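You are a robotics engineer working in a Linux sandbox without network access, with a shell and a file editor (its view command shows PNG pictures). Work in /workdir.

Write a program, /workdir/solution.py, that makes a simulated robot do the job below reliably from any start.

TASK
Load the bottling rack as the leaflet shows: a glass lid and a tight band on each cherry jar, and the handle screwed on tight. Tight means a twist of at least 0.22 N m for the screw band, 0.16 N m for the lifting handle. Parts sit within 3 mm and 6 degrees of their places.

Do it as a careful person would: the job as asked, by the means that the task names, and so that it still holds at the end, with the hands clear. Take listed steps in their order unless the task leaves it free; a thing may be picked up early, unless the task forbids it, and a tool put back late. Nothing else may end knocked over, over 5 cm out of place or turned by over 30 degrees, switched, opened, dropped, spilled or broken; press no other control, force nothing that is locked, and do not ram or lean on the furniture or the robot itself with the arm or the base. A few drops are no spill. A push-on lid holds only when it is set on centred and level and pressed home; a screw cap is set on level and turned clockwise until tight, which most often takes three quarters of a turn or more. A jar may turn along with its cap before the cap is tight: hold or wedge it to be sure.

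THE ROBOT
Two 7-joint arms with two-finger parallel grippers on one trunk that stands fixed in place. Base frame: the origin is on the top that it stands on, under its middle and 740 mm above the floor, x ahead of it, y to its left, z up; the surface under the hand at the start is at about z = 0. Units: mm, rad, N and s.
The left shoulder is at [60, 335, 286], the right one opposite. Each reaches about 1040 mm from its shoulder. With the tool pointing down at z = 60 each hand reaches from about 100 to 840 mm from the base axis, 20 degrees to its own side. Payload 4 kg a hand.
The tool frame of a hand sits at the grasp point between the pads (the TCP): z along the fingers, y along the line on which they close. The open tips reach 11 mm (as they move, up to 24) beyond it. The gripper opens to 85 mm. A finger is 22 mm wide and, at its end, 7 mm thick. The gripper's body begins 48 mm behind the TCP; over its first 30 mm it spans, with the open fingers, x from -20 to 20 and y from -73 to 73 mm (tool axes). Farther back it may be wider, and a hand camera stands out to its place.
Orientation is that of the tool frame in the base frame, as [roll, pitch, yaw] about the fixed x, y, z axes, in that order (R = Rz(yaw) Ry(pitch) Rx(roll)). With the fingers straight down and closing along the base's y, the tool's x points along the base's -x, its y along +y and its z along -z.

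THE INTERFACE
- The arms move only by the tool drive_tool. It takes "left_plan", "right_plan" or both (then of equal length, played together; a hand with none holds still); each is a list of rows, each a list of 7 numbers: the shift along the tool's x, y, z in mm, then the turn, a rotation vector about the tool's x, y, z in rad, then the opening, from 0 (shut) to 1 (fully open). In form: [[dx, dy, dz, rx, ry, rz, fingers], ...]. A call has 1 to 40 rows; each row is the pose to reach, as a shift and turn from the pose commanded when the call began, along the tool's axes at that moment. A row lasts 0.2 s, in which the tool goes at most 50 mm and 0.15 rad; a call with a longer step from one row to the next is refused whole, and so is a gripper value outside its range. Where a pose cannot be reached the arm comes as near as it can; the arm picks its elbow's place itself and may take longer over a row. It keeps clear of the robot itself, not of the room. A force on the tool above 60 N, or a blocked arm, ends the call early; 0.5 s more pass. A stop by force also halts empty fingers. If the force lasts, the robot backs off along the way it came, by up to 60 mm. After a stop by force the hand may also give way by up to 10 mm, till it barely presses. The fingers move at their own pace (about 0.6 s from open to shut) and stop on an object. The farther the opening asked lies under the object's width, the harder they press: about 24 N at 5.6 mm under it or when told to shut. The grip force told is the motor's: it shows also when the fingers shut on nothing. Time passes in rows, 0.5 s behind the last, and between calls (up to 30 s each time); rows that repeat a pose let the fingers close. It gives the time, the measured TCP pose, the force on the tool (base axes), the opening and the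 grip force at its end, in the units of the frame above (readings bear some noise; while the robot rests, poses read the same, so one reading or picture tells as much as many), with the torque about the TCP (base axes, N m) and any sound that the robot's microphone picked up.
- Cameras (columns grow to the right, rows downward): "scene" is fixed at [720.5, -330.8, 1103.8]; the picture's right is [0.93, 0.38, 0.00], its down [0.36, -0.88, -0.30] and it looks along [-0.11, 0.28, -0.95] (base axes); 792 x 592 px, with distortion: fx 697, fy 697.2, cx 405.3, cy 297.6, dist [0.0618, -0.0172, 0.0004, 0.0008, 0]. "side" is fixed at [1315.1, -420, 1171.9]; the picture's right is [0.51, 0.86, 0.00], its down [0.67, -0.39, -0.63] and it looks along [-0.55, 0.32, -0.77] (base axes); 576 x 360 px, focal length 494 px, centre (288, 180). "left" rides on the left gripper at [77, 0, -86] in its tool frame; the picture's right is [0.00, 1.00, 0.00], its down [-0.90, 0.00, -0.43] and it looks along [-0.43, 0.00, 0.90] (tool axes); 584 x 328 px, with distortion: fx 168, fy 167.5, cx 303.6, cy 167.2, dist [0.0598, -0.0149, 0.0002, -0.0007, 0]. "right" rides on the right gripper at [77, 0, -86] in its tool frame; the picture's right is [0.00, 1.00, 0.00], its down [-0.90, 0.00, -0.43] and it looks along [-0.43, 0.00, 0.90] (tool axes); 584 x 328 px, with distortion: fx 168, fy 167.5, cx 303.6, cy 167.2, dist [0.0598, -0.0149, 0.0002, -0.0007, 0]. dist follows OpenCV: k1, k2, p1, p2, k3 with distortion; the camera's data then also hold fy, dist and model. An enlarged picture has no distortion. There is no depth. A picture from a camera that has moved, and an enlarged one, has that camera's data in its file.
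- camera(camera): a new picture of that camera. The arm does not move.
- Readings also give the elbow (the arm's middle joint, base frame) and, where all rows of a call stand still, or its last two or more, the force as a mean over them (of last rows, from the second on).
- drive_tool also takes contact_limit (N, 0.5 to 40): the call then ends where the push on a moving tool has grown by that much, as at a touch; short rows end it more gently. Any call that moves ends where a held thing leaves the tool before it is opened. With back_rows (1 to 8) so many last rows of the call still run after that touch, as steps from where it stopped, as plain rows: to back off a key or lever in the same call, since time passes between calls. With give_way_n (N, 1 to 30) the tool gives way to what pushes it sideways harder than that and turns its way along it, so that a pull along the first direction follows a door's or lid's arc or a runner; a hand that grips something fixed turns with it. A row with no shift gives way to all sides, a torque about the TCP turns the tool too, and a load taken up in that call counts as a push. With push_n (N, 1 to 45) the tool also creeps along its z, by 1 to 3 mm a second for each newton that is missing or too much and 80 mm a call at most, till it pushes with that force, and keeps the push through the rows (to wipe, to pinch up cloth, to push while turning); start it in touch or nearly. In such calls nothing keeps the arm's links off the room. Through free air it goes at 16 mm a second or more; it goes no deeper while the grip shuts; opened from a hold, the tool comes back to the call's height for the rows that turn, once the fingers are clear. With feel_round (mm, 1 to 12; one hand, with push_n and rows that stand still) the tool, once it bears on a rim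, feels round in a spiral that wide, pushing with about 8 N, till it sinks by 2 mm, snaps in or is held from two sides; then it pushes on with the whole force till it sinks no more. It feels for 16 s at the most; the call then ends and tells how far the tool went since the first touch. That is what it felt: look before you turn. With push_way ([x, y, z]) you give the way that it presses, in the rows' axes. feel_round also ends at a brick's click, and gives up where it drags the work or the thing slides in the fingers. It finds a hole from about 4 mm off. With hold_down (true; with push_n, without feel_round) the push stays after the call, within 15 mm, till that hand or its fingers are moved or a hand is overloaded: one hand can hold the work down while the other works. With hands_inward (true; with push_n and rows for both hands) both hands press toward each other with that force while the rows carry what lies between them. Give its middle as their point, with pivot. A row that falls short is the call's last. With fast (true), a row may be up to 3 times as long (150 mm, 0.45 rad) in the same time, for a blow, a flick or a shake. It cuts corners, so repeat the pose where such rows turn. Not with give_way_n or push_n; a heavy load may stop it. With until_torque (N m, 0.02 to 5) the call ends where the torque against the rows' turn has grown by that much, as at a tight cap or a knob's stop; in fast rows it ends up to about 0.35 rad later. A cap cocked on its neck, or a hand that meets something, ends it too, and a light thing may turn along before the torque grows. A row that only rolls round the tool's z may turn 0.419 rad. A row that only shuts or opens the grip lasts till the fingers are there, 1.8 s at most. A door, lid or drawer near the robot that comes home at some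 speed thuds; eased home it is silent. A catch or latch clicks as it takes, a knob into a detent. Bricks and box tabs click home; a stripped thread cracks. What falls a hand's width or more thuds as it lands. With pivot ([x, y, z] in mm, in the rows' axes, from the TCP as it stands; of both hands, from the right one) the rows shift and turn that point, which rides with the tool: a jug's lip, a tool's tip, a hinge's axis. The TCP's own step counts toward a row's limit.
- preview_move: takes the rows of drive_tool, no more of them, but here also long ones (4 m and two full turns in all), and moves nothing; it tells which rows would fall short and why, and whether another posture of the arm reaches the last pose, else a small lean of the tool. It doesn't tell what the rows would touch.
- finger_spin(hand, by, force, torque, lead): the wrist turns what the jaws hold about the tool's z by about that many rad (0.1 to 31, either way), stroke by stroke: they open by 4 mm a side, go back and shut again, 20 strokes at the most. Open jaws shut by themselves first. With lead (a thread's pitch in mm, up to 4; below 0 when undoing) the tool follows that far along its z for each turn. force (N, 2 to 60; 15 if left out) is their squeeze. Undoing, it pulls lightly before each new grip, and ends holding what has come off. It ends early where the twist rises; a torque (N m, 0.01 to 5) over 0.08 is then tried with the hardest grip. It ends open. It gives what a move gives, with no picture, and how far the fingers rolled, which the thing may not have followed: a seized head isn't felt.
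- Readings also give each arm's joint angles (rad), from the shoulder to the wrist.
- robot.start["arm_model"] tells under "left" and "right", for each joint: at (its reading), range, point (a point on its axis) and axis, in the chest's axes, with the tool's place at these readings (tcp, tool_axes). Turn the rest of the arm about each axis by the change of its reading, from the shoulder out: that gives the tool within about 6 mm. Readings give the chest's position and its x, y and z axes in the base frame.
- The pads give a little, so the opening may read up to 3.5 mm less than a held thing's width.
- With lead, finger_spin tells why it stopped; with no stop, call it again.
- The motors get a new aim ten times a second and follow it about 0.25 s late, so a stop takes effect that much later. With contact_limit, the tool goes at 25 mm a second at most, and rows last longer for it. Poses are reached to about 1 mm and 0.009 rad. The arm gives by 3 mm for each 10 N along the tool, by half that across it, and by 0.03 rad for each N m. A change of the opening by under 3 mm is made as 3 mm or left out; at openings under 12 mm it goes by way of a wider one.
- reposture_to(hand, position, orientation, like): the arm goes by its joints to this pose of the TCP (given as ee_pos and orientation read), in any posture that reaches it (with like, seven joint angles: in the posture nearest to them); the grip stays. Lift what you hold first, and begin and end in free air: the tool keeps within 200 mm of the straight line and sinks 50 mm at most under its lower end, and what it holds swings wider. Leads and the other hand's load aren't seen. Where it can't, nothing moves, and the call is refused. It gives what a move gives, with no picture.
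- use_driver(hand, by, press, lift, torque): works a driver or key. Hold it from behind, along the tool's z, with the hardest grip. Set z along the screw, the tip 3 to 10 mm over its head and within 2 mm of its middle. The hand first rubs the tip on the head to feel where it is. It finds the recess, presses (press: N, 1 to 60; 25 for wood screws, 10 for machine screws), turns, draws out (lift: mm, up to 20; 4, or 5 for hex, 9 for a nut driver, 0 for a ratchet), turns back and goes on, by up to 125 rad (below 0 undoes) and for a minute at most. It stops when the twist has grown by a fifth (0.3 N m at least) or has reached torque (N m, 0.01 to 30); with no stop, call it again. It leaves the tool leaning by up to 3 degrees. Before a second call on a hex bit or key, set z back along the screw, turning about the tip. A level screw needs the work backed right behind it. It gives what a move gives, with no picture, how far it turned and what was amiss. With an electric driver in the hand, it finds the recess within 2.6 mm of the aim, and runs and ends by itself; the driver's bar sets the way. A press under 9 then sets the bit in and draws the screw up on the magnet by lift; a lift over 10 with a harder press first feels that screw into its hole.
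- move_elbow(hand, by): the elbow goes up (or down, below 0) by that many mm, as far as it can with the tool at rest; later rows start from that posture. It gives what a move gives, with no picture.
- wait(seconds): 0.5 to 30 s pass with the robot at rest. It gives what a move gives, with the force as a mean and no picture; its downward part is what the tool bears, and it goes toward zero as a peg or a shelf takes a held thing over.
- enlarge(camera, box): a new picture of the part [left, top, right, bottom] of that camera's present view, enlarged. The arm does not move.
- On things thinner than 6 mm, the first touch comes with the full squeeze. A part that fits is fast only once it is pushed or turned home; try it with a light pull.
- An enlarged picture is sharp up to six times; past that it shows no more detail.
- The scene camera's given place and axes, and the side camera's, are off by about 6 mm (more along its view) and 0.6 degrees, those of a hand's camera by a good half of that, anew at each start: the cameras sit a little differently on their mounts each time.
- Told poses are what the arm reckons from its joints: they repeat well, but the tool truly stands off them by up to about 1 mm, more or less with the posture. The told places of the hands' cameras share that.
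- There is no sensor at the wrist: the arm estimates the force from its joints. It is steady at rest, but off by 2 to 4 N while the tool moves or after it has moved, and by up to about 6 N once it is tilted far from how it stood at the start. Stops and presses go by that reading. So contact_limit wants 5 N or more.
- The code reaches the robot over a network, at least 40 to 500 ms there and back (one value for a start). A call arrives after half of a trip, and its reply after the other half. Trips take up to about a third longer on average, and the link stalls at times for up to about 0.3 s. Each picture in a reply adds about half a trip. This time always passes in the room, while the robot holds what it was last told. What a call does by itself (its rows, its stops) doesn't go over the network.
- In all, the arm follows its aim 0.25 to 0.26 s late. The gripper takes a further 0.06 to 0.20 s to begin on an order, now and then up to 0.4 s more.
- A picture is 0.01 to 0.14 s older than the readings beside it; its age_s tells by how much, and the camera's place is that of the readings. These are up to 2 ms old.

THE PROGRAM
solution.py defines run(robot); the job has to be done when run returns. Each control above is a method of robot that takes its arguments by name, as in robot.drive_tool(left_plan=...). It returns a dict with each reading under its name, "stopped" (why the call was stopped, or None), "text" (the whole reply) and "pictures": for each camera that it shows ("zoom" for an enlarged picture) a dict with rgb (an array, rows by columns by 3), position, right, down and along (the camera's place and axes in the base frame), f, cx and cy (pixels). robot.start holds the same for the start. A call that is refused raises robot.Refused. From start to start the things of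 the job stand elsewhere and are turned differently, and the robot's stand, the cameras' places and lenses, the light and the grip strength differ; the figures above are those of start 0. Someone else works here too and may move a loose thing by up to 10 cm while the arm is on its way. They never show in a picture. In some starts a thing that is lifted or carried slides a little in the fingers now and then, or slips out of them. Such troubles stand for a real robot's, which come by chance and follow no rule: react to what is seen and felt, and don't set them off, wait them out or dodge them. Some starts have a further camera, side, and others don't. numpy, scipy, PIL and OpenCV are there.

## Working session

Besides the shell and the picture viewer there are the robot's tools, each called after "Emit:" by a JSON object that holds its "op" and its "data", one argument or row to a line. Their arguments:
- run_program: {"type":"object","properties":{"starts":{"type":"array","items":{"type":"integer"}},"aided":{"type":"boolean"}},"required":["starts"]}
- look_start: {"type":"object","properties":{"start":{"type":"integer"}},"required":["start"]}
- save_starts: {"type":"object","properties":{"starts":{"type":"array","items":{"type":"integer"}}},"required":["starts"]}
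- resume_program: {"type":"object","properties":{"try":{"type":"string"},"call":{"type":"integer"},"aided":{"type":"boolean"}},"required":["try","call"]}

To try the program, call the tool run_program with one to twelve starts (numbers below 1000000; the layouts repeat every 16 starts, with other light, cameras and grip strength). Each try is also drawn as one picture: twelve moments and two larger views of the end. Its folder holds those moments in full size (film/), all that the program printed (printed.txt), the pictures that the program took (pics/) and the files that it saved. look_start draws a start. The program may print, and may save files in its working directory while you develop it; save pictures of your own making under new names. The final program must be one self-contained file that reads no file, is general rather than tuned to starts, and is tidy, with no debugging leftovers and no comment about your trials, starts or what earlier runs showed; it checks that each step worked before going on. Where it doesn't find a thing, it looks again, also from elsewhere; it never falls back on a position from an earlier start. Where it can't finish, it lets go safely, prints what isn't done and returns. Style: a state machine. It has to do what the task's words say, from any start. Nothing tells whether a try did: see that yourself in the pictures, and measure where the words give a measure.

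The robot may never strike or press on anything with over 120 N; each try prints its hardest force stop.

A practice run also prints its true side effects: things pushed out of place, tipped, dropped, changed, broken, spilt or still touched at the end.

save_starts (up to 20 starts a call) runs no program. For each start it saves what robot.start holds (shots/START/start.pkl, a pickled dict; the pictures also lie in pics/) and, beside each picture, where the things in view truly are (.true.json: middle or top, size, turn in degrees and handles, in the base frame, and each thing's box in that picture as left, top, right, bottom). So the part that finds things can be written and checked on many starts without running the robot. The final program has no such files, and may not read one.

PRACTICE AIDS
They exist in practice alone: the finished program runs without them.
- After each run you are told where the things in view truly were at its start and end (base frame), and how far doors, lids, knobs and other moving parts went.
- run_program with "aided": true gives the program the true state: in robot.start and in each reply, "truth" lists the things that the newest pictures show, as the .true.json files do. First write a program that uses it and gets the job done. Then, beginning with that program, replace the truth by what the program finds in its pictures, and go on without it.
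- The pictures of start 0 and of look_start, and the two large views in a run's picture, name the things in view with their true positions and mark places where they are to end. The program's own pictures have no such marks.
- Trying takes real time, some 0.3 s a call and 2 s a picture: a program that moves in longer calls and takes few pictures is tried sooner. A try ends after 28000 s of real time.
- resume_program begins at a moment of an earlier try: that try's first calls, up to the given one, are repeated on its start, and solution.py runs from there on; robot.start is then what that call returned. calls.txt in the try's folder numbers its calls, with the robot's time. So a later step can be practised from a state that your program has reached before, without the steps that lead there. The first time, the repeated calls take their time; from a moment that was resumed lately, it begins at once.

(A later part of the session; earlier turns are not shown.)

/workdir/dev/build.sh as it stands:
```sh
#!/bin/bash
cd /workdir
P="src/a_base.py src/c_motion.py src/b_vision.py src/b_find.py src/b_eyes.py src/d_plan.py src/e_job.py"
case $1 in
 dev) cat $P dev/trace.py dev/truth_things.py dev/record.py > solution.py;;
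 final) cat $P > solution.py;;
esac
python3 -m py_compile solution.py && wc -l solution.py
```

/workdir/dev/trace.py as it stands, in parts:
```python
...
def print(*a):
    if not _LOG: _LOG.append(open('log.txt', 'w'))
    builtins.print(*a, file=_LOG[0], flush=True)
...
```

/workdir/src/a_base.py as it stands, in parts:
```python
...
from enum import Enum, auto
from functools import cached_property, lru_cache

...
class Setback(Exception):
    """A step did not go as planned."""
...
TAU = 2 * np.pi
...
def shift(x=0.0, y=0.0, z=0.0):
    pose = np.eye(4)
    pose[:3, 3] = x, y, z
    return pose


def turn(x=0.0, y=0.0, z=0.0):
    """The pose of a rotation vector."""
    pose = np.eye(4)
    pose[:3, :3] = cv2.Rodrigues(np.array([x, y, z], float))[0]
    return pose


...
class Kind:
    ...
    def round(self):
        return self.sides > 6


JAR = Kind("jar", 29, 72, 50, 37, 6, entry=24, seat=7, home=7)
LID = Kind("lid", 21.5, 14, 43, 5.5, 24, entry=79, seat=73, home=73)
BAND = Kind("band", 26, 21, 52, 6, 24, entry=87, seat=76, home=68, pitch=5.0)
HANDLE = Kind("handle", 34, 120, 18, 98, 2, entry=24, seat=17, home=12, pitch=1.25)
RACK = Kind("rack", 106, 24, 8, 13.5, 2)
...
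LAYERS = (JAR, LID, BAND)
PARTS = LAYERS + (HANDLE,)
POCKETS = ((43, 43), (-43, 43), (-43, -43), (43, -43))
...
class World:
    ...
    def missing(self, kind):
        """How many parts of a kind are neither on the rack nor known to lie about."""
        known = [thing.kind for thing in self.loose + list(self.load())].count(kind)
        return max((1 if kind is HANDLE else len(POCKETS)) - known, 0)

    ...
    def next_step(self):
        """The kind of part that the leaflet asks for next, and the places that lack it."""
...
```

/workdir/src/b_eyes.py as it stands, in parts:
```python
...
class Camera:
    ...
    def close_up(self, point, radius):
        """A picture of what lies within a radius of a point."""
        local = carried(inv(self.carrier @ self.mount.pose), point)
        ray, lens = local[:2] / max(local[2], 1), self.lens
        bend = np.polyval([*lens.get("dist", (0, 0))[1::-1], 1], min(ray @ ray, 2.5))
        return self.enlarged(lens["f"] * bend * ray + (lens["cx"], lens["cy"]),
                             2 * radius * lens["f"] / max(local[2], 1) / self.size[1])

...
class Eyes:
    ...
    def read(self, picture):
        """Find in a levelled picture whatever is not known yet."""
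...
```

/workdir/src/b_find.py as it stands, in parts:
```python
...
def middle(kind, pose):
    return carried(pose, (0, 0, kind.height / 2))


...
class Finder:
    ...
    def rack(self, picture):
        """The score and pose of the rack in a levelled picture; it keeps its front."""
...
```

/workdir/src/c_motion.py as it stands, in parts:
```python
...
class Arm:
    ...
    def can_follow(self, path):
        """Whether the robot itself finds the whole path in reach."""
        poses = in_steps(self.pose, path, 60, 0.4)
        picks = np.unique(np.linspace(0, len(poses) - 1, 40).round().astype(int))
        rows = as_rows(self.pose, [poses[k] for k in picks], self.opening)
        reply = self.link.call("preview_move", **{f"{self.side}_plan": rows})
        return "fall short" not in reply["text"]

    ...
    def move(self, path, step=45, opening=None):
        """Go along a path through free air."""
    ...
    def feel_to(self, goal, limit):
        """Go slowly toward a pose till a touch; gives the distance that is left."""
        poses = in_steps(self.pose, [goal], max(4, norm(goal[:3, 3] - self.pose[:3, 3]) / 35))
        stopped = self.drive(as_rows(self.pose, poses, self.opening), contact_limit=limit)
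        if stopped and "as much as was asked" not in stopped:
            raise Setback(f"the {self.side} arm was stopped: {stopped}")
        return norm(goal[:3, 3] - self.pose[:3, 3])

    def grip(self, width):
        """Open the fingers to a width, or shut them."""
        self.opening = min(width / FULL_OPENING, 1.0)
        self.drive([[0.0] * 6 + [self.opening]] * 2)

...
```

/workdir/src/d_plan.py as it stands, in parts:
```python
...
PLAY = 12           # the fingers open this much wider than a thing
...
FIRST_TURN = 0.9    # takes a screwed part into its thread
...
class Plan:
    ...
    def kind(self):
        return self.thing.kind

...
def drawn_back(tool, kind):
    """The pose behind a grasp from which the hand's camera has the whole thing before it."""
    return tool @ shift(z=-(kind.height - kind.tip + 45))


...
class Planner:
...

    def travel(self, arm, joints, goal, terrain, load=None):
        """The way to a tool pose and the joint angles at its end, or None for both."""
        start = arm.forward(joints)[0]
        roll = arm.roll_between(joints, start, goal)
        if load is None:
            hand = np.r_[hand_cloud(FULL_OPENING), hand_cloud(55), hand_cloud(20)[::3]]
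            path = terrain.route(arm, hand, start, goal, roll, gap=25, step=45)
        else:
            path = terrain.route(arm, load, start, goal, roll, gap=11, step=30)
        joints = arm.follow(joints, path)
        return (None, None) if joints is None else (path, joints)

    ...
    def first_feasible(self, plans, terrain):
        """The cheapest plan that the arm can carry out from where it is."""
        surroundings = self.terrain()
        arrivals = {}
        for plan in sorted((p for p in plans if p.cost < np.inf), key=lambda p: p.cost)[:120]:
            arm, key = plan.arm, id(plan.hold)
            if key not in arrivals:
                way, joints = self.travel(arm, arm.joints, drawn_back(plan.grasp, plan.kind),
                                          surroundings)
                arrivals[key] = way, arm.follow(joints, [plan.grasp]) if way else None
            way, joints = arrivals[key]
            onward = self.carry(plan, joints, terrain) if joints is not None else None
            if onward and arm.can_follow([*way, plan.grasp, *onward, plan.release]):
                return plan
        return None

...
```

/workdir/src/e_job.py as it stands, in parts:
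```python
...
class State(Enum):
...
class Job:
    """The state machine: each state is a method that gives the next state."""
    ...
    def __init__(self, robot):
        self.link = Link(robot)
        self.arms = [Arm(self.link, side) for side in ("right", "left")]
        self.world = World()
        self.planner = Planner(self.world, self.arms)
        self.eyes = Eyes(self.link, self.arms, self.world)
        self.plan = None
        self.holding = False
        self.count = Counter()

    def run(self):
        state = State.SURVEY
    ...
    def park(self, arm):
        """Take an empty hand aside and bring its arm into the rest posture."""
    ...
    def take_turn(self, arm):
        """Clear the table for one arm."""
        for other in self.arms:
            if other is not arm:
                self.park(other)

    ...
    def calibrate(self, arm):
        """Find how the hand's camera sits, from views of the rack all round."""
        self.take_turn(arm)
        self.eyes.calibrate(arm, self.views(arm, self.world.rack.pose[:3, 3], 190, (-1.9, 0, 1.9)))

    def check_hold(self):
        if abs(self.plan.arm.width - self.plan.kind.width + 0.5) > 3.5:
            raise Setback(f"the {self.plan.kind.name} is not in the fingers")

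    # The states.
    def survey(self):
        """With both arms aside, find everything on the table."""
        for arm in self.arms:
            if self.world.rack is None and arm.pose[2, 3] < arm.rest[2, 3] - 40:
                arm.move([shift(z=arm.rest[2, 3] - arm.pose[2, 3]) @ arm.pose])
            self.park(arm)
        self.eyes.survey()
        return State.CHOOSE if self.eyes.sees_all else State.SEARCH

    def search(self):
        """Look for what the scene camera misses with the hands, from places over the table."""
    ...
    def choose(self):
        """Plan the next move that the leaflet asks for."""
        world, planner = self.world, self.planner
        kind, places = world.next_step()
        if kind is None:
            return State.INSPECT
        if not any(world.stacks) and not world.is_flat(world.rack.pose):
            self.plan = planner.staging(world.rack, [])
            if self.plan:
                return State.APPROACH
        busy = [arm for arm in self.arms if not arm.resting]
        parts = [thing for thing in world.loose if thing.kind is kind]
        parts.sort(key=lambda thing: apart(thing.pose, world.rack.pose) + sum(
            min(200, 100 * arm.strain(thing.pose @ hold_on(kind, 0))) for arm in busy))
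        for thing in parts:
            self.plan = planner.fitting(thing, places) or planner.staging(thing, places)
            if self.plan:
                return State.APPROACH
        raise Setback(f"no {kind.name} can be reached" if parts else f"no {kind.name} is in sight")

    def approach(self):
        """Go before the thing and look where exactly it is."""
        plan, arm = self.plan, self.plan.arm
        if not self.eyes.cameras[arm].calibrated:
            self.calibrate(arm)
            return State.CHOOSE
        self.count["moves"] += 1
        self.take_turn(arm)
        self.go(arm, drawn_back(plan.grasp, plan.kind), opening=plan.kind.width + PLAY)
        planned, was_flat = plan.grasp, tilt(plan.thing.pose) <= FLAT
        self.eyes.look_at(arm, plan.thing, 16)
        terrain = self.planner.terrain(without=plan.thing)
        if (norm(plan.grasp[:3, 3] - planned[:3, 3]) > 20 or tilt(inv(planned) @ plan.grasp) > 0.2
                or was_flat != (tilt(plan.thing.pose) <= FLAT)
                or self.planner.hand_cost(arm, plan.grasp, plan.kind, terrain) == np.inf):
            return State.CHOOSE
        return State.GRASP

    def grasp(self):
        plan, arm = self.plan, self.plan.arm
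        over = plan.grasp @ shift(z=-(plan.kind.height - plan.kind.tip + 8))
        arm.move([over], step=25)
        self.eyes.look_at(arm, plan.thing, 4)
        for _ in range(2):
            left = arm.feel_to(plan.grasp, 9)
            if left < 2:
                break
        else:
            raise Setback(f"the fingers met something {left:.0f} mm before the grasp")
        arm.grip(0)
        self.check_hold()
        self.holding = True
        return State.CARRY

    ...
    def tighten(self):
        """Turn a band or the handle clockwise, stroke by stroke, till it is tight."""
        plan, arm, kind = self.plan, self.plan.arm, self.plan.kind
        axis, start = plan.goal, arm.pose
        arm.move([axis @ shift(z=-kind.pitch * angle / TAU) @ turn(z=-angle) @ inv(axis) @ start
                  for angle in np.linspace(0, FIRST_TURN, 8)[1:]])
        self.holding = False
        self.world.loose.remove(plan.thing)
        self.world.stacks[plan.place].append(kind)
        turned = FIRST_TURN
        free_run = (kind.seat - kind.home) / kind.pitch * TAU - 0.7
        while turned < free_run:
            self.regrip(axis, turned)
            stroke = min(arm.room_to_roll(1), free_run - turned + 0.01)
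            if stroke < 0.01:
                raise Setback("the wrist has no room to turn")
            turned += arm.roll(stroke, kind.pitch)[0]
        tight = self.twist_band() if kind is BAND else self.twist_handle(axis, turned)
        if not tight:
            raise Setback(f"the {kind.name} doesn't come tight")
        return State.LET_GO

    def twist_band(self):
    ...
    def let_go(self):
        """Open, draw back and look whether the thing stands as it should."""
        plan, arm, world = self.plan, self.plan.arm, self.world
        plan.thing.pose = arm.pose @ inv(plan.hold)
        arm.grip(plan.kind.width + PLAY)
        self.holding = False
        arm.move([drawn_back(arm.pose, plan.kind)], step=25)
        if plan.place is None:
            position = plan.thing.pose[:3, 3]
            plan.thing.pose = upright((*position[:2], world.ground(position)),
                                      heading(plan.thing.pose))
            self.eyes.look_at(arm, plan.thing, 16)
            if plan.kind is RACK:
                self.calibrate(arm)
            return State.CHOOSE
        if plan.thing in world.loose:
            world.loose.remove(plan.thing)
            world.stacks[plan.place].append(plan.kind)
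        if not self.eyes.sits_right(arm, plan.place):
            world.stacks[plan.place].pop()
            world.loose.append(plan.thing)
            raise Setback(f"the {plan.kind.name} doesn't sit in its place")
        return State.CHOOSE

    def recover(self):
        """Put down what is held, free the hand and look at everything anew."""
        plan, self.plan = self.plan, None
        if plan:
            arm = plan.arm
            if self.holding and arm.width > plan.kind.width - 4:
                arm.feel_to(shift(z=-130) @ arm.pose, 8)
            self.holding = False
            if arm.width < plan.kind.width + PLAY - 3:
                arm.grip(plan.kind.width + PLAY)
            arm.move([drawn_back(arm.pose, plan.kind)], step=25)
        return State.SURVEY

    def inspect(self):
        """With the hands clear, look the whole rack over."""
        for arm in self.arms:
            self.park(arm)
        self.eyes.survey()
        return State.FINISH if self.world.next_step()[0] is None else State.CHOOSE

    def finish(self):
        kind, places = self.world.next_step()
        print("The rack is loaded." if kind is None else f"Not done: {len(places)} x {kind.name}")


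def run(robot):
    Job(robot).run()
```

```bash
cd /workdir && python3 - <<'E'
p='src/e_job.py'; s=open(p).read()
a=s.index('    def recover(self):'); b=s.index('def run(robot)')
s=s[:a]+'''    def recover(self):
        """Take back what is held, free the hand and look at everything anew."""
        plan, self.in_doubt = self.plan, True
        if self.holding and self.grips() and plan.goal is not plan.thing.pose:
            plan.goal, plan.place = plan.thing.pose, None
            return State.CARRY
        self.free_hand()
        return State.SURVEY

    def inspect(self):
        """With the hands clear, look the whole rack over."""
        for arm in self.arms:
            self.park(arm)
        self.eyes.survey()
        return State.FINISH if self.world.next_step()[0] is None else State.CHOOSE

    def finish(self):
        """Leave the hands empty and clear, and tell how far the job got."""
        for step in (self.free_hand, *(partial(self.park, arm) for arm in self.arms)):
            try:
                step()
            except Setback as setback:
                print(f"finish: {setback}")
        fitted = Counter(kind for stack in self.world.stacks for kind in stack)
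        lacking = [f"{kind.count - fitted[kind]} x {kind.name} not fitted" for kind in PARTS
                   if fitted[kind] < kind.count]
        lacking += [f"the {stack[-1].name} at place {place + 1} is not tight"
                    for place, stack in enumerate(self.world.stacks) if self.is_slack(place)]
        print("Not done: " + "; ".join(lacking) if lacking else "The rack is loaded.")


'''+s[b:]
s=s.replace('''    def check_hold(self):
        if abs(self.plan.arm.width - self.plan.kind.width + 0.5) > 3.5:
            raise Setback(f"the {self.plan.kind.name} is not in the fingers")
''','''    def grips(self):
        return abs(self.plan.arm.width - self.plan.kind.width + 0.5) < 3.5

    def check_hold(self):
        if not self.grips():
            raise Setback(f"the {self.plan.kind.name} is not in the fingers")

    def is_slack(self, place):
        stack = self.world.stacks[place]
        return bool(stack and stack[-1].pitch) and place not in self.tight

    def free_hand(self):
        """Lower what the working hand holds till it bears, open and draw back."""
        plan, holding, self.holding = self.plan, self.holding, False
        if plan is None or not self.at_work:
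            return
        arm = plan.arm
        if holding and arm.width > 5:
            arm.feel_to(shift(z=-130) @ arm.pose, 8)
        if arm.width < plan.kind.width + PLAY - 3:
            arm.grip(plan.kind.width + PLAY)
        self.at_work = False
        arm.move([drawn_back(arm.pose, plan.kind)], step=25)
''')
s=s.replace('''        self.holding = False
        self.count = Counter()
''','''        self.at_work = False    # the hand is down at a thing
        self.holding = False    # and carries it
        self.in_doubt = False   # things may have moved since the last survey
        self.tight = set()      # the places where a band or the handle has come tight
        self.count = Counter()
''')
s=s.replace('''        self.eyes.survey()
        return State.CHOOSE if''','''        self.eyes.survey()
        self.in_doubt = False
        return State.CHOOSE if''')
s=s.replace('''        kind, places = world.next_step()
        if kind is None:
            return State.INSPECT
''','''        kind, places = world.next_step()
        if self.in_doubt:
            return State.SURVEY
        if kind is None:
            return State.INSPECT
''')
s=s.replace('''        if not self.eyes.cameras[arm].calibrated:
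            self.calibrate(arm)
            return State.CHOOSE
        self.count["moves"] += 1
        self.take_turn(arm)
''','''        if not self.planner.has_the_table(arm):
            self.take_turn(arm)
            return State.CHOOSE
        if not self.eyes.cameras[arm].calibrated:
            self.calibrate(arm)
            return State.CHOOSE
        self.count["moves"] += 1
''')
s=s.replace('''        arm.move([over], step=25)
''','''        self.at_work = True
        arm.move([over], step=25)
''')
s=s.replace('''        axis, start = plan.goal, arm.pose
        arm.move([axis @ shift(z=-kind.pitch * angle / TAU) @ turn(z=-angle) @ inv(axis) @ start
                  for angle in np.linspace(0, FIRST_TURN, 8)[1:]])
        self.holding = False
        self.world.loose.remove(plan.thing)
        self.world.stacks[plan.place].append(kind)
''','''        axis, start = plan.goal, arm.pose
        self.holding = False
        self.world.loose.remove(plan.thing)
        self.world.stacks[plan.place].append(kind)
        arm.move([axis @ shift(z=-kind.pitch * angle / TAU) @ turn(z=-angle) @ inv(axis) @ start
                  for angle in np.linspace(0, FIRST_TURN, 8)[1:]])
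''')
s=s.replace('''doesn't come tight")
''','''doesn't come tight")
        self.tight.add(plan.place)
''')
s=s.replace('''        arm.grip(plan.kind.width + PLAY)
        self.holding = False
        arm.move([drawn_back(arm.pose, plan.kind)], step=25)
        if plan.place is None:
''','''        self.holding = False
        self.free_hand()
        if plan.place is None:
''')
s=s.replace("        if arm.width < plan.kind.width + PLAY - 3:\n            arm.grip(plan.kind.width + PLAY)\n","        if arm.width < plan.kind.width + PLAY - 2:\n            arm.grip(plan.kind.width + PLAY)\n")
s=s.replace('''            world.stacks[plan.place].pop()
            world.loose.append(plan.thing)
''','')
open(p,'w').write(s)
p='src/d_plan.py'; s=open(p).read()
s=s.replace('''            if onward and arm.can_follow([*way, plan.grasp, *onward, plan.release]):
''','''            if onward and (not self.has_the_table(arm)
                           or arm.can_follow([*way, plan.grasp, *onward, plan.release])):
''')
s=s.replace('''    def travel(''','''    def has_the_table(self, arm):
        return all(other.resting for other in self.arms if other is not arm)

    def travel(''')
open(p,'w').write(s)
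p='src/a_base.py'; s=open(p).read()
s=s.replace("from functools import cached_property, lru_cache","from functools import cached_property, lru_cache, partial")
s=s.replace('''        return self.sides > 6
''','''        return self.sides > 6

    @property
    def count(self):
        return len(POCKETS) if self in LAYERS else 1
''').replace("return max((1 if kind is HANDLE else len(POCKETS)) - known, 0)","return max(kind.count - known, 0)")
open(p,'w').write(s)
s=open('dev/record.py').read()
s+='''_park = Job.park
def _parked(self, arm):
    was = arm.resting; _park(self, arm)
    if not was and self.world.rack and 0 < sum(map(len, self.world.stacks)) < 13 and 'truth' in self.link.readings:
        _CTX['meta'] = dict(tag='stacks'); self.eyes.scene.close_up(middle(RACK, self.world.rack.pose), 150)
Job.park = _parked
'''
open('dev/record.py','w').write(s)
E
cat > dev/sum.py <<'E'
"""Summary of runs: usage sum.py NNN"""
import sys, glob, re
for d in sorted(glob.glob(f'/workdir/runs/{sys.argv[1]}_start*'), key=lambda d: int(d.split('start')[1])):
    L = open(d + '/log.txt').read().split('\n')
    print('==', d.split('_')[-1], L[-2][:14], 'moves', sum('] grasp' in l for l in L), 'staged', sum('] let_go' in l for l in L) - sum('~ placed' in l for l in L), '|', L[-3][:110])
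    n = 0
    for i, l in enumerate(L[:-3]):
        m = re.search(r'slid \[(.*?)\] (\d+)', l); e = re.search(r'err \[(.*?)\]', l)
        odd = (l and not l.startswith(('[', '    ~', '    |', '    * ')) or 'FAILED' in l or 'placed False' in l or '~ search' in l or 'NO LEAF' in l
               or l.startswith('    |') and not re.search('rolled|rose to the torque|torque against|fall short', l) or l.startswith('    * ') and 'leaflet' not in l
               or m and (max(abs(float(x)) for x in m[1].split()) > 3 or int(m[2]) > 4) or e and max(abs(float(x)) for x in e[1].split()) > 2.2)
        if odd and n < int((sys.argv + [8])[2]): print('  ', i + 1, l.strip()[:150]); n += 1
E
dev/build.sh dev
```

```text
2241 solution.py
```

Emit:
{"op": "run_program", "data": {
  "starts": [1,2,6,7,12,13,14,31],
  "aided": true
}}

```text
start 1: the program ran to its end; ended at 728 s after 371 calls; force stops 0; side effects: none; picture: runs/015_start1/film.png
truly, at the start (base frame, mm): bottling rack middle [430.0, -44.0, 22.0], turned 0.0 degrees; cherry jar middle [147.0, 97.0, 46.0], turned -3.0 degrees; glass seal lid middle [486.0, 144.0, 7.0], turned 38.0 degrees; cherry jar middle [296.0, 97.0, 46.0], turned -167.0 degrees; glass seal lid middle [580.0, -119.0, 17.0], turned 0.0 degrees; cherry jar middle [130.0, -84.0, 46.0], turned 0.0 degrees; glass seal lid middle [686.0, 65.0, 17.0], turned 45.0 degrees; cherry jar middle [240.0, -84.0, 46.0], turned 0.0 degrees; glass seal lid middle [681.0, -13.0, 17.0], turned -145.0 degrees; screw band middle [668.0, -119.0, 21.0], turned 0.0 degrees; screw band middle [796.0, 49.0, 21.0], turned -167.0 degrees; screw band middle [820.0, -44.0, 16.0], turned 27.0 degrees; screw band middle [824.0, -172.0, 15.0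], turned 44.0 degrees; lifting handle middle [580.0, 71.0, 70.0], turned 0.0 degrees; bottling board middle [430.0, -24.0, 11.0], turned 0.0 degrees
truly, at the end (base frame, mm): bottling rack middle [430.0, -44.0, 22.0], turned 0.0 degrees; cherry jar middle [473.0, -1.0, 53.0], turned 0.0 degrees; glass seal lid middle [387.0, -88.0, 90.0], turned 55.0 degrees; cherry jar middle [473.0, -87.0, 53.0], turned -180.0 degrees; glass seal lid middle [387.0, -2.0, 90.0], turned 11.0 degrees; cherry jar middle [387.0, -87.0, 53.0], turned -2.0 degrees; glass seal lid middle [473.0, -87.0, 90.0], turned 80.0 degrees; cherry jar middle [387.0, -1.0, 53.0], turned 1.0 degrees; glass seal lid middle [472.0, -1.0, 90.0], turned -121.0 degrees; screw band middle [387.0, -1.0, 88.0], turned 168.0 degrees; screw band middle [387.0, -87.0, 88.0], turned -11.0 degrees; screw band middle [473.0, -1.0, 88.0], turned -141.0 degrees; screw band middle [473.0, -87.0, 88.0], turned -125.0 degrees; lifting handle middle [430.0, -44.0, 86.0], turned -104.0 degrees
Not done: the handle at place 5 is not tight

start 2: the program ran to its end; ended at 1888 s after 1395 calls; force stops 0; side effects: none; picture: runs/015_start2/film.png
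truly, at the start (base frame, mm): bottling rack middle [430.0, -44.0, 22.0], turned 0.0 degrees; cherry jar middle [143.0, 140.0, 42.0], turned 129.0 degrees; glass seal lid middle [465.0, 87.0, 17.0], turned -68.0 degrees; cherry jar middle [283.0, 36.0, 46.0], turned -120.0 degrees; glass seal lid middle [587.0, -58.0, 17.0], turned 20.0 degrees; cherry jar middle [130.0, -84.0, 46.0], turned 0.0 degrees; glass seal lid middle [678.0, 104.0, 17.0], turned -44.0 degrees; cherry jar middle [240.0, -84.0, 46.0], turned 0.0 degrees; glass seal lid middle [673.0, 8.0, 17.0], turned 173.0 degrees; screw band middle [668.0, -119.0, 21.0], turned 0.0 degrees; screw band middle [756.0, 71.0, 21.0], turned 0.0 degrees; screw band middle [786.0, -39.0, 21.0], turned 60.0 degrees; screw band middle [819.0, -164.0, 16.0], turned 173.0 degrees; lifting handle middle [580.0, 71.0, 70.0], turned 0.0 degrees; bottling board middle [430.0, -24.0, 11.0], turned 0.0 degrees
truly, at the end (base frame, mm): bottling rack middle [430.0, -44.0, 22.0], turned 0.0 degrees; cherry jar middle [472.0, 0.0, 53.0], turned 121.0 degrees; glass seal lid middle [386.0, -87.0, 90.0], turned -75.0 degrees; cherry jar middle [473.0, -86.0, 53.0], turned -119.0 degrees; glass seal lid middle [386.0, -1.0, 90.0], turned 10.0 degrees; cherry jar middle [387.0, -86.0, 53.0], turned 0.0 degrees; glass seal lid middle [473.0, -86.0, 90.0], turned 2.0 degrees; cherry jar middle [386.0, 0.0, 53.0], turned 0.0 degrees; glass seal lid middle [472.0, 0.0, 90.0], turned -180.0 degrees; screw band middle [386.0, 0.0, 88.0], turned 163.0 degrees; screw band middle [387.0, -86.0, 88.0], turned 157.0 degrees; screw band middle [472.0, 0.0, 88.0], turned -130.0 degrees; screw band middle [473.0, -86.0, 88.0], turned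 -15.0 degrees; lifting handle middle [430.0, -44.0, 82.0], turned 0.0 degrees
Not done: 2 x jar not fitted; 2 x lid not fitted; 2 x band not fitted

start 6: the program ran to its end; ended at 794 s after 437 calls; force stops 0; side effects: none; picture: runs/015_start6/film.png
truly, at the start (base frame, mm): bottling rack middle [430.0, -44.0, 22.0], turned 0.0 degrees; cherry jar middle [136.0, 69.0, 46.0], turned 167.0 degrees; glass seal lid middle [601.0, -37.0, 17.0], turned -56.0 degrees; cherry jar middle [331.0, 108.0, 46.0], turned 159.0 degrees; glass seal lid middle [580.0, -119.0, 17.0], turned 0.0 degrees; cherry jar middle [130.0, -84.0, 46.0], turned 0.0 degrees; glass seal lid middle [668.0, 71.0, 17.0], turned 0.0 degrees; cherry jar middle [240.0, -84.0, 46.0], turned 0.0 degrees; glass seal lid middle [668.0, -24.0, 17.0], turned 0.0 degrees; screw band middle [668.0, -119.0, 21.0], turned 0.0 degrees; screw band middle [778.0, 74.0, 21.0], turned 21.0 degrees; screw band middle [781.0, -26.0, 21.0], turned 168.0 degrees; screw band middle [818.0, -148.0, 16.0], turned 100.0 degrees; lifting handle middle [580.0, 71.0, 70.0], turned 0.0 degrees; bottling board middle [430.0, -24.0, 11.0], turned 0.0 degrees
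truly, at the end (base frame, mm): bottling rack middle [430.0, -44.0, 22.0], turned 0.0 degrees; cherry jar middle [473.0, -1.0, 53.0], turned -179.0 degrees; glass seal lid middle [387.0, -87.0, 90.0], turned -42.0 degrees; cherry jar middle [473.0, -87.0, 53.0], turned 180.0 degrees; glass seal lid middle [387.0, -1.0, 90.0], turned 3.0 degrees; cherry jar middle [386.0, -87.0, 53.0], turned -1.0 degrees; glass seal lid middle [473.0, -87.0, 90.0], turned -6.0 degrees; cherry jar middle [387.0, -1.0, 53.0], turned -1.0 degrees; glass seal lid middle [472.0, -1.0, 90.0], turned -12.0 degrees; screw band middle [387.0, -1.0, 88.0], turned 178.0 degrees; screw band middle [473.0, -87.0, 88.0], turned -168.0 degrees; screw band middle [386.0, -87.0, 88.0], turned -18.0 degrees; screw band middle [472.0, -1.0, 88.0], turned -91.0 degrees; lifting handle middle [430.0, -44.0, 82.0], turned 0.0 degrees
The rack is loaded.

start 7: the program ran to its end; ended at 845 s after 437 calls; force stops 0; side effects: none; picture: runs/015_start7/film.png
truly, at the start (base frame, mm): bottling rack middle [416.0, 31.0, 22.0], turned -87.0 degrees; cherry jar middle [177.0, 153.0, 40.0], turned 157.0 degrees; glass seal lid middle [555.0, -45.0, 17.0], turned 109.0 degrees; cherry jar middle [271.0, 56.0, 46.0], turned 68.0 degrees; glass seal lid middle [490.0, -186.0, 9.0], turned -141.0 degrees; cherry jar middle [130.0, -84.0, 46.0], turned 0.0 degrees; glass seal lid middle [678.0, 32.0, 17.0], turned -177.0 degrees; cherry jar middle [240.0, -84.0, 46.0], turned 0.0 degrees; glass seal lid middle [668.0, -24.0, 17.0], turned 0.0 degrees; screw band middle [668.0, -119.0, 21.0], turned 0.0 degrees; screw band middle [782.0, 76.0, 21.0], turned 155.0 degrees;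 screw band middle [755.0, -44.0, 21.0], turned -176.0 degrees; screw band middle [855.0, -129.0, 11.0], turned 113.0 degrees; lifting handle middle [580.0, 71.0, 70.0], turned 0.0 degrees; bottling board middle [430.0, -24.0, 11.0], turned 0.0 degrees; bottling rack leaflet middle [805.0, 243.0, 133.0], turned -1.0 degrees
truly, at the end (base frame, mm): bottling rack middle [416.0, 31.0, 22.0], turned -87.0 degrees; cherry jar middle [457.0, 77.0, 53.0], turned 152.0 degrees; glass seal lid middle [370.0, 73.0, 90.0], turned 124.0 degrees; cherry jar middle [460.0, -9.0, 53.0], turned 93.0 degrees; glass seal lid middle [457.0, 78.0, 90.0], turned -139.0 degrees; cherry jar middle [375.0, -13.0, 53.0], turned -27.0 degrees; glass seal lid middle [375.0, -14.0, 90.0], turned -163.0 degrees; cherry jar middle [371.0, 73.0, 53.0], turned -26.0 degrees; glass seal lid middle [460.0, -9.0, 90.0], turned -21.0 degrees; screw band middle [371.0, 73.0, 88.0], turned 176.0 degrees; screw band middle [457.0, 77.0, 88.0], turned -27.0 degrees; screw band middle [375.0, -13.0, 88.0], turned -9.0 degrees; screw band middle [460.0, -9.0, 88.0], turned -70.0 degrees; lifting handle middle [416.0, 31.0, 82.0], turned -88.0 degrees
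The rack is loaded.

start 12: the program ran to its end; ended at 1360 s after 670 calls; force stops 0; side effects: none; picture: runs/015_start12/film.png
truly, at the start (base frame, mm): bottling rack middle [430.0, -44.0, 22.0], turned 0.0 degrees; cherry jar middle [195.0, 118.0, 46.0], turned -19.0 degrees; glass seal lid middle [321.0, 78.0, 17.0], turned 27.0 degrees; cherry jar middle [401.0, 88.0, 46.0], turned 152.0 degrees; glass seal lid middle [488.0, -206.0, 7.0], turned -162.0 degrees; cherry jar middle [130.0, -84.0, 46.0], turned 0.0 degrees; glass seal lid middle [688.0, 36.0, 17.0], turned 4.0 degrees; cherry jar middle [240.0, -84.0, 46.0], turned 0.0 degrees; glass seal lid middle [668.0, -24.0, 17.0], turned 0.0 degrees; screw band middle [668.0, -119.0, 21.0], turned 0.0 degrees; screw band middle [816.0, 100.0, 17.0], turned -126.0 degrees; screw band middle [757.0, 1.0, 21.0], turned 90.0 degrees; screw band middle [756.0, -119.0, 21.0], turned 0.0 degrees; lifting handle middle [580.0, 71.0, 70.0], turned 0.0 degrees; bottling board middle [430.0, -24.0, 11.0], turned 0.0 degrees
truly, at the end (base frame, mm): bottling rack middle [430.0, -44.0, 22.0], turned 0.0 degrees; cherry jar middle [399.0, -93.0, 55.0], turned 30.0 degrees; glass seal lid middle [473.0, -86.0, 90.0], turned 11.0 degrees; cherry jar middle [473.0, -86.0, 53.0], turned -180.0 degrees; glass seal lid middle [387.0, 0.0, 90.0], turned -141.0 degrees; cherry jar middle [387.0, -1.0, 53.0], turned 0.0 degrees; glass seal lid middle [344.0, -57.0, 23.0], turned -174.0 degrees; cherry jar middle [473.0, 0.0, 53.0], turned 0.0 degrees; glass seal lid middle [472.0, 0.0, 90.0], turned 50.0 degrees; screw band middle [668.0, -119.0, 21.0], turned 0.0 degrees; screw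 band middle [816.0, 100.0, 17.0], turned -126.0 degrees; screw band middle [757.0, 1.0, 21.0], turned 90.0 degrees; screw band middle [756.0, -119.0, 21.0], turned 0.0 degrees; lifting handle middle [580.0, 71.0, 70.0], turned 0.0 degrees
Not done: 1 x lid not fitted; 4 x band not fitted; 1 x handle not fitted

start 13: the program ran to its end; ended at 714 s after 450 calls; force stops 0; side effects: none; picture: runs/015_start13/film.png
truly, at the start (base frame, mm): bottling rack middle [430.0, -44.0, 22.0], turned 0.0 degrees; cherry jar middle [120.0, 40.0, 46.0], turned -90.0 degrees; glass seal lid middle [575.0, 9.0, 17.0], turned 142.0 degrees; cherry jar middle [315.0, 88.0, 46.0], turned -99.0 degrees; glass seal lid middle [487.0, -183.0, 12.0], turned 86.0 degrees; cherry jar middle [130.0, -84.0, 46.0], turned 0.0 degrees; glass seal lid middle [673.0, 51.0, 17.0], turned -7.0 degrees; cherry jar middle [240.0, -84.0, 46.0], turned 0.0 degrees; glass seal lid middle [698.0, -32.0, 17.0], turned 86.0 degrees; screw band middle [668.0, -119.0, 21.0], turned 0.0 degrees; screw band middle [756.0, 103.0, 21.0], turned -28.0 degrees; screw band middle [799.0, -49.0, 21.0], turned -96.0 degrees; screw band middle [820.0, -139.0, 16.0], turned -151.0 degrees; lifting handle middle [580.0, 71.0, 70.0], turned 0.0 degrees; bottling board middle [430.0, -24.0, 11.0], turned 0.0 degrees
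truly, at the end (base frame, mm): bottling rack middle [430.0, -44.0, 22.0], turned 0.0 degrees; cherry jar middle [387.0, -87.0, 53.0], turned -119.0 degrees; glass seal lid middle [387.0, -87.0, 90.0], turned 162.0 degrees; cherry jar middle [472.0, -87.0, 53.0], turned -118.0 degrees; glass seal lid middle [471.0, -1.0, 90.0], turned 91.0 degrees; cherry jar middle [387.0, -1.0, 53.0], turned 1.0 degrees; glass seal lid middle [387.0, 0.0, 90.0], turned -17.0 degrees; cherry jar middle [472.0, -1.0, 53.0], turned 1.0 degrees; glass seal lid middle [472.0, -86.0, 90.0], turned 97.0 degrees; screw band middle [387.0, -1.0, 88.0], turned -166.0 degrees; screw band middle [387.0, -87.0, 88.0], turned 159.0 degrees; screw band middle [472.0, -1.0, 88.0], turned 59.0 degrees; screw band middle [472.0, -87.0, 88.0], turned 14.0 degrees; lifting handle middle [430.0, -44.0, 82.0], turned 0.0 degrees
The rack is loaded.

start 14: the program did not end by itself; ended at 30274 s after 21188 calls; force stops 0; side effects: none; picture: runs/015_start14/film.png
truly, at the start (base frame, mm): bottling rack middle [385.0, 13.0, 22.0], turned 86.0 degrees; cherry jar middle [111.0, 107.0, 46.0], turned 120.0 degrees; glass seal lid middle [470.0, 149.0, 7.0], turned 143.0 degrees; cherry jar middle [216.0, 62.0, 46.0], turned 23.0 degrees; glass seal lid middle [580.0, -119.0, 17.0], turned 0.0 degrees; cherry jar middle [130.0, -84.0, 46.0], turned 0.0 degrees; glass seal lid middle [672.0, 61.0, 17.0], turned 84.0 degrees; cherry jar middle [240.0, -84.0, 46.0], turned 0.0 degrees; glass seal lid middle [668.0, -24.0, 17.0], turned 0.0 degrees; screw band middle [668.0, -119.0, 21.0], turned 0.0 degrees; screw band middle [767.0, 105.0, 21.0], turned -49.0 degrees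; screw band middle [766.0, -18.0, 21.0], turned 57.0 degrees; screw band middle [853.0, -141.0, 11.0], turned 162.0 degrees; lifting handle middle [580.0, 71.0, 70.0], turned 0.0 degrees; bottling board middle [430.0, -24.0, 11.0], turned 0.0 degrees
truly, at the end (base frame, mm): bottling rack middle [385.0, 13.0, 22.0], turned 86.0 degrees; cherry jar middle [111.0, 107.0, 46.0], turned 120.0 degrees; glass seal lid middle [470.0, 149.0, 7.0], turned 143.0 degrees; cherry jar middle [340.0, -27.0, 53.0], turned 26.0 degrees; glass seal lid middle [580.0, -119.0, 17.0], turned 0.0 degrees; cherry jar middle [425.0, -33.0, 53.0], turned 26.0 degrees; glass seal lid middle [672.0, 61.0, 17.0], turned 84.0 degrees; cherry jar middle [431.0, 53.0, 53.0], turned 27.0 degrees; glass seal lid middle [668.0, -24.0, 17.0], turned 0.0 degrees; screw band middle [668.0, -119.0, 21.0], turned 0.0 degrees; screw band middle [767.0, 105.0, 21.0], turned -49.0 degrees; screw band middle [766.0, -18.0, 21.0], turned 57.0 degrees; screw band middle [853.0, -141.0, 11.0], turned 162.0 degrees; lifting handle middle [580.0, 71.0, 70.0], turned 0.0 degrees

start 31: the program ran to its end; ended at 1208 s after 625 calls; force stops 0; side effects: none; picture: runs/015_start31/film.png
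truly, at the start (base frame, mm): bottling rack middle [419.0, 138.0, 18.0], turned 10.0 degrees; cherry jar middle [111.0, 119.0, 46.0], turned 127.0 degrees; glass seal lid middle [562.0, -6.0, 17.0], turned -133.0 degrees; cherry jar middle [455.0, -33.0, 46.0], turned 108.0 degrees; glass seal lid middle [471.0, -148.0, 17.0], turned 138.0 degrees; cherry jar middle [130.0, -84.0, 46.0], turned 0.0 degrees; glass seal lid middle [668.0, 71.0, 17.0], turned 0.0 degrees; cherry jar middle [240.0, -84.0, 46.0], turned 0.0 degrees; glass seal lid middle [668.0, -24.0, 17.0], turned 0.0 degrees; screw band middle [668.0, -119.0, 21.0], turned 0.0 degrees; screw band middle [788.0, 111.0, 18.0], turned 79.0 degrees; screw band middle [810.0, 1.0, 18.0], turned -61.0 degrees; screw band middle [824.0, -114.0, 16.0], turned -146.0 degrees; lifting handle middle [580.0, 71.0, 70.0], turned 0.0 degrees; bottling board middle [430.0, -24.0, 11.0], turned 0.0 degrees
truly, at the end (base frame, mm): bottling rack middle [419.0, 138.0, 18.0], turned 10.0 degrees; cherry jar middle [111.0, 119.0, 46.0], turned 127.0 degrees; glass seal lid middle [562.0, -6.0, 17.0], turned -133.0 degrees; cherry jar middle [455.0, -33.0, 46.0], turned 108.0 degrees; glass seal lid middle [471.0, -148.0, 17.0], turned 138.0 degrees; cherry jar middle [130.0, -84.0, 46.0], turned 0.0 degrees; glass seal lid middle [668.0, 71.0, 17.0], turned 0.0 degrees; cherry jar middle [240.0, -84.0, 46.0], turned 0.0 degrees; glass seal lid middle [668.0, -24.0, 17.0], turned 0.0 degrees; screw band middle [668.0, -119.0, 21.0], turned 0.0 degrees; screw band middle [788.0, 111.0, 18.0], turned 79.0 degrees; screw band middle [810.0, 1.0, 18.0], turned -61.0 degrees; screw band middle [824.0, -114.0, 16.0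], turned -146.0 degrees; lifting handle middle [580.0, 71.0, 70.0], turned 0.0 degrees
Not done: 4 x jar not fitted; 4 x lid not fitted; 4 x band not fitted; 1 x handle not fitted
```

```bash
cd /workdir; python3 dev/sum.py 015
```

```text
== start1 [713 +0 cpu 0. moves 16 staged 3 | Not done: the handle at place 5 is not tight
   122 ~ held 0.68 slid [-0.6 -0.3  0.2] 0 err [-1.9 -2.6 -1.9] tilt 0/3 yaw 0.0
   198 tighten: the wrist has no room to turn
== start2 [1097 +0 cpu 0 moves 17 staged 4 | Not done: 2 x jar not fitted; 2 x lid not fitted; 2 x band not fitted
   135 ~ look band 1.58 moved 6.0 tilt 0 err [-1.3 -0.2 -3.1] tilt 0/0 yaw 0.0
   220 | drive_tool stopped: stopped in row 11 (right hand): the torque grew by the amount asked; the commanded pose is now the measured one
   228 choose: no jar is in sight
   232 ~ search stacks [2, 3, 3, 0, 1] loose l rack [429.9 -43.3  10.3] 1 board [429.6 -23.5]
   233 ~ search stacks [2, 3, 3, 0, 1] loose l rack [429.9 -43.3  10.3] 1 board [429.6 -23.5]
   234 ~ search stacks [2, 3, 3, 0, 1] loose l rack [429.9 -43.3  10.3] 1 board [429.6 -23.5]
   235 ~ search stacks [2, 3, 3, 0, 1] loose l rack [429.9 -43.3  10.3] 1 board [429.6 -23.5]
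   236 ~ search stacks [2, 3, 3, 0, 1] loose l rack [429.9 -43.3  10.3] 1 board [429.6 -23.5]
== start6 [792 +0 cpu 0. moves 17 staged 2 | The rack is loaded.
   12 ~ held 0.32 slid [ 5.9 -0.2 -2.1] 5 err [-3.2  0.7  1. ] tilt 5/0 yaw 2.8
   13 ~ seat ['1.04'] jar [0. 0.] err [-2.6 -0.1 -0. ] tilt 0/0 yaw 2.3
   14 ~ held 0.43 slid [-4.6  0.6  1.3] 4 err [-1.9  0.6  0.7] tilt 4/6 yaw 2.4
   15 ~ seat ['1.05'] jar [ 0. -0.] err [-2.4 -0.3  0. ] tilt 0/0 yaw 2.1
   17 ~ seat ['1.04'] jar [0. 0.] err [-3.  -0.1  0. ] tilt 0/0 yaw 2.2
   27 ~ held 0.37 slid [-1.   0.5  5.1] 2 err [ 1.4 -1.8 -6.2] tilt 2/0 yaw 1.4
   29 ~ held 0.40 slid [-0.5  0.3 -0.9] 1 err [ 0.7 -2.2 -4.5] tilt 1/2 yaw 1.9
   98 * t 250 glass seal lid now at [599.0, -19.0, 17.0] tilt 0 tools [array([668., -24.,  54.]), array([ 329., -512.,  360.])]
== start7 [830 +15 cpu 0 moves 18 staged 5 | The rack is loaded.
   223 | drive_tool stopped: stopped in row 12 (right hand): the torque grew by the amount asked; the commanded pose is now the measured one
== start12 [1350 +10 cpu  moves 16 staged 3 | Not done: 1 x lid not fitted; 4 x band not fitted; 1 x handle not fitted
   51 carry: the right arm fell short
   61 ~ held 0.62 slid [0.  0.2 4.2] 1 err [ 0.3 -1.   0.7] tilt 1/0 yaw 0.0
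   84 ~ seat ['0.92', '0.15'] jar [-0.1  0.4] err [-15.    8.6  -3. ] tilt 0/64 yaw 15.0
   86 * t 278 glass seal lid now at [344.0, -63.0, 22.0] tilt 22 tools [array([329., 512., 359.]), array([388., -85., 110.])]
   87 ~ placed False 0.19
   89 let_go: the lid doesn't sit in its place
   94 ~ look lid 0.62 moved 2.9 tilt 0 err [ 0.3 -0.2 -5. ] tilt 0/22 yaw 0.0
   97 ~ look lid 1.07 moved 1.0 tilt 5 err [ 0.4 -0.2 -4.4] tilt 5/22 yaw 0.0
== start13 [714 +0 cpu 0. moves 19 staged 6 | The rack is loaded.
   195 ~ look FAILED ['0.53', '0.73']
   197 approach: the band is not where it was
   234 | drive_tool stopped: stopped in row 11 (right hand): the torque grew by the amount asked; the commanded pose is now the measured one
== start14 [30270 +0 cpu  moves 3 staged 0 | [30264 +6 cpu 0.9] approach z 359.4 w 85.0 F [ 4.  3. -8.] Tz 0.36 q [-0.6  0.  -0.   1.7  0.   1.5  0. ]
== start31 [1200 +8 cpu 0 moves 30 staged 0 | Not done: 4 x jar not fitted; 4 x lid not fitted; 4 x band not fitted; 1 x handle not fitted
   8 ~ look rack 1.12 moved 3.9 tilt 4 err [-1.   1.7  3. ] tilt 4/5 yaw -0.1
   10 ~ look FAILED ['0.75', '0.93']
   12 grasp: the rack is not where it was
   20 ~ look rack 1.01 moved 3.7 tilt 3 err [0.6 0.8 3.1] tilt 3/5 yaw 1.9
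   26 ~ look rack 1.02 moved 3.2 tilt 3 err [0.3 1.3 3.2] tilt 3/5 yaw 1.2
   29 ~ look FAILED ['0.83', '0.99']
   31 approach: the rack is not where it was
   36 ~ look rack 1.24 moved 2.1 tilt 4 err [-0.1 -0.4  2.3] tilt 4/5 yaw 1.2
```

```bash
cd /workdir; sed -n 36,52p runs/015_start14/log.txt | cut -c1-170; du -sh runs/015_start14; echo; sed -n 186,200p runs/015_start1/log.txt | cut -c1-170
```

```text
[155 +0 cpu 0.1] choose right jar at [215.  60.  10.] tilt 0 -> 1 [339. -28.  17.] pitch 0 cost 1.6
[155 +5 cpu 0.0] approach z 359.4 w 85.0 F [ 2.  2. -1.] Tz -0.06 q [-0.6  0.  -0.   1.7  0.   1.5  0. ]
[161 +0 cpu 0.1] choose right jar at [215.  60.  10.] tilt 0 -> 1 [339. -28.  17.] pitch 0 cost 1.6
[161 +5 cpu 0.0] approach z 359.4 w 85.0 F [ 2.  2. -1.] Tz -0.06 q [-0.6  0.  -0.   1.7  0.   1.5  0. ]
[166 +0 cpu 0.1] choose right jar at [215.  60.  10.] tilt 0 -> 1 [339. -28.  17.] pitch 0 cost 1.6
[166 +5 cpu 0.0] approach z 359.4 w 85.0 F [ 2.  2. -1.] Tz -0.06 q [-0.6  0.  -0.   1.7  0.   1.5  0. ]
[172 +0 cpu 0.1] choose right jar at [215.  60.  10.] tilt 0 -> 1 [339. -28.  17.] pitch 0 cost 1.6
[172 +5 cpu 0.0] approach z 359.4 w 85.0 F [ 2.  2. -1.] Tz -0.06 q [-0.6  0.  -0.   1.7  0.   1.5  0. ]
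[177 +0 cpu 0.1] choose right jar at [215.  60.  10.] tilt 0 -> 1 [339. -28.  17.] pitch 0 cost 1.6
[177 +5 cpu 0.0] approach z 359.4 w 85.0 F [ 2.  2. -1.] Tz -0.06 q [-0.6  0.  -0.   1.7  0.   1.5  0. ]
[182 +0 cpu 0.1] choose right jar at [215.  60.  10.] tilt 0 -> 1 [339. -28.  17.] pitch 0 cost 1.6
[182 +5 cpu 0.0] approach z 359.4 w 85.0 F [ 2.  2. -1.] Tz -0.06 q [-0.6  0.  -0.   1.7  0.   1.5  0. ]
[188 +0 cpu 0.1] choose right jar at [215.  60.  10.] tilt 0 -> 1 [339. -28.  17.] pitch 0 cost 1.6
[188 +5 cpu 0.0] approach z 359.4 w 85.0 F [ 2.  2. -1.] Tz -0.06 q [-0.6  0.  -0.   1.7  0.   1.5  0. ]
[193 +0 cpu 0.1] choose right jar at [215.  60.  10.] tilt 0 -> 1 [339. -28.  17.] pitch 0 cost 1.6
[193 +5 cpu 0.0] approach z 359.4 w 85.0 F [ 2.  2. -1.] Tz -0.06 q [-0.6  0.  -0.   1.7  0.   1.5  0. ]
[198 +0 cpu 0.1] choose right jar at [215.  60.  10.] tilt 0 -> 1 [339. -28.  17.] pitch 0 cost 1.6
3.0G	runs/015_start14

    ~ placed True 1.32
[640 +2 cpu 0.1] let_go z 165.3 w 75.1 F [-1. -2.  0.] Tz -0.17 q [ 0.1  0.7 -0.8  1.6 -2.6 -1.1  0.5]
[642 +0 cpu 0.1] choose right handle at [582.  70.  10.] tilt 0 -> 4 [429. -46.  27.] pitch 0 cost 1.7
    ~ look handle 0.99 moved 2.8 tilt 0 err [-1.  -1.5 -0. ] tilt 0/0 yaw -0.3
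[642 +6 cpu 0.2] approach z 198.6 w 30.4 F [ 1.  0. -1.] Tz -0.10 q [ 0.4  1.1 -1.   0.7 -2.3 -1.6  2.2]
    ~ look handle 1.20 moved 1.0 tilt 0 err [-0.9 -2.1  0.2] tilt 0/0 yaw -0.3
[648 +6 cpu 0.1] grasp z 132.3 w 17.7 F [-0. -1. -1.] Tz -0.06 q [ 0.4  1.1 -1.   0.8 -2.3 -1.5  2.1]
[654 +4 cpu 0.0] carry z 166.2 w 17.7 F [ 0. -1. -1.] Tz 0.05 q [ 0.   0.8 -1.1  1.6 -2.4 -1.2  1.8]
    ~ held 0.41 slid [-0.1  0.1 -0. ] 0 err [-1.  -1.6 -0.1] tilt 0/0 yaw -0.2
    ~ seat ['1.22'] jar [-0.  0.] err [-1.1 -2.1  0. ] tilt 0/0 yaw -0.5
[658 +5 cpu 0.3] set_down z 149.4 w 17.7 F [-1. -1.  0.] Tz 0.17 q [ 0.   0.8 -1.1  1.7 -2.3 -1.2  1.8]
[663 +32 cpu 0.1] tighten z 147.5 w 17.7 F [-1. -1. -1.] Tz -0.05 q [ 0.5  0.6 -0.3  1.7 -3.  -0.9 -2.6]
tighten: the wrist has no room to turn
[695 +3 cpu 0.0] recover z 214.9 w 29.9 F [-0. -1. -0.] Tz 0.01 q [ 0.5  0.5 -0.3  1.6 -3.  -1.1 -2.6]
    ~ survey stacks [3, 3, 3, 3, 1] loose  rack [430.  -44.2  10.4] -0 board [430.6 -24.1]
```

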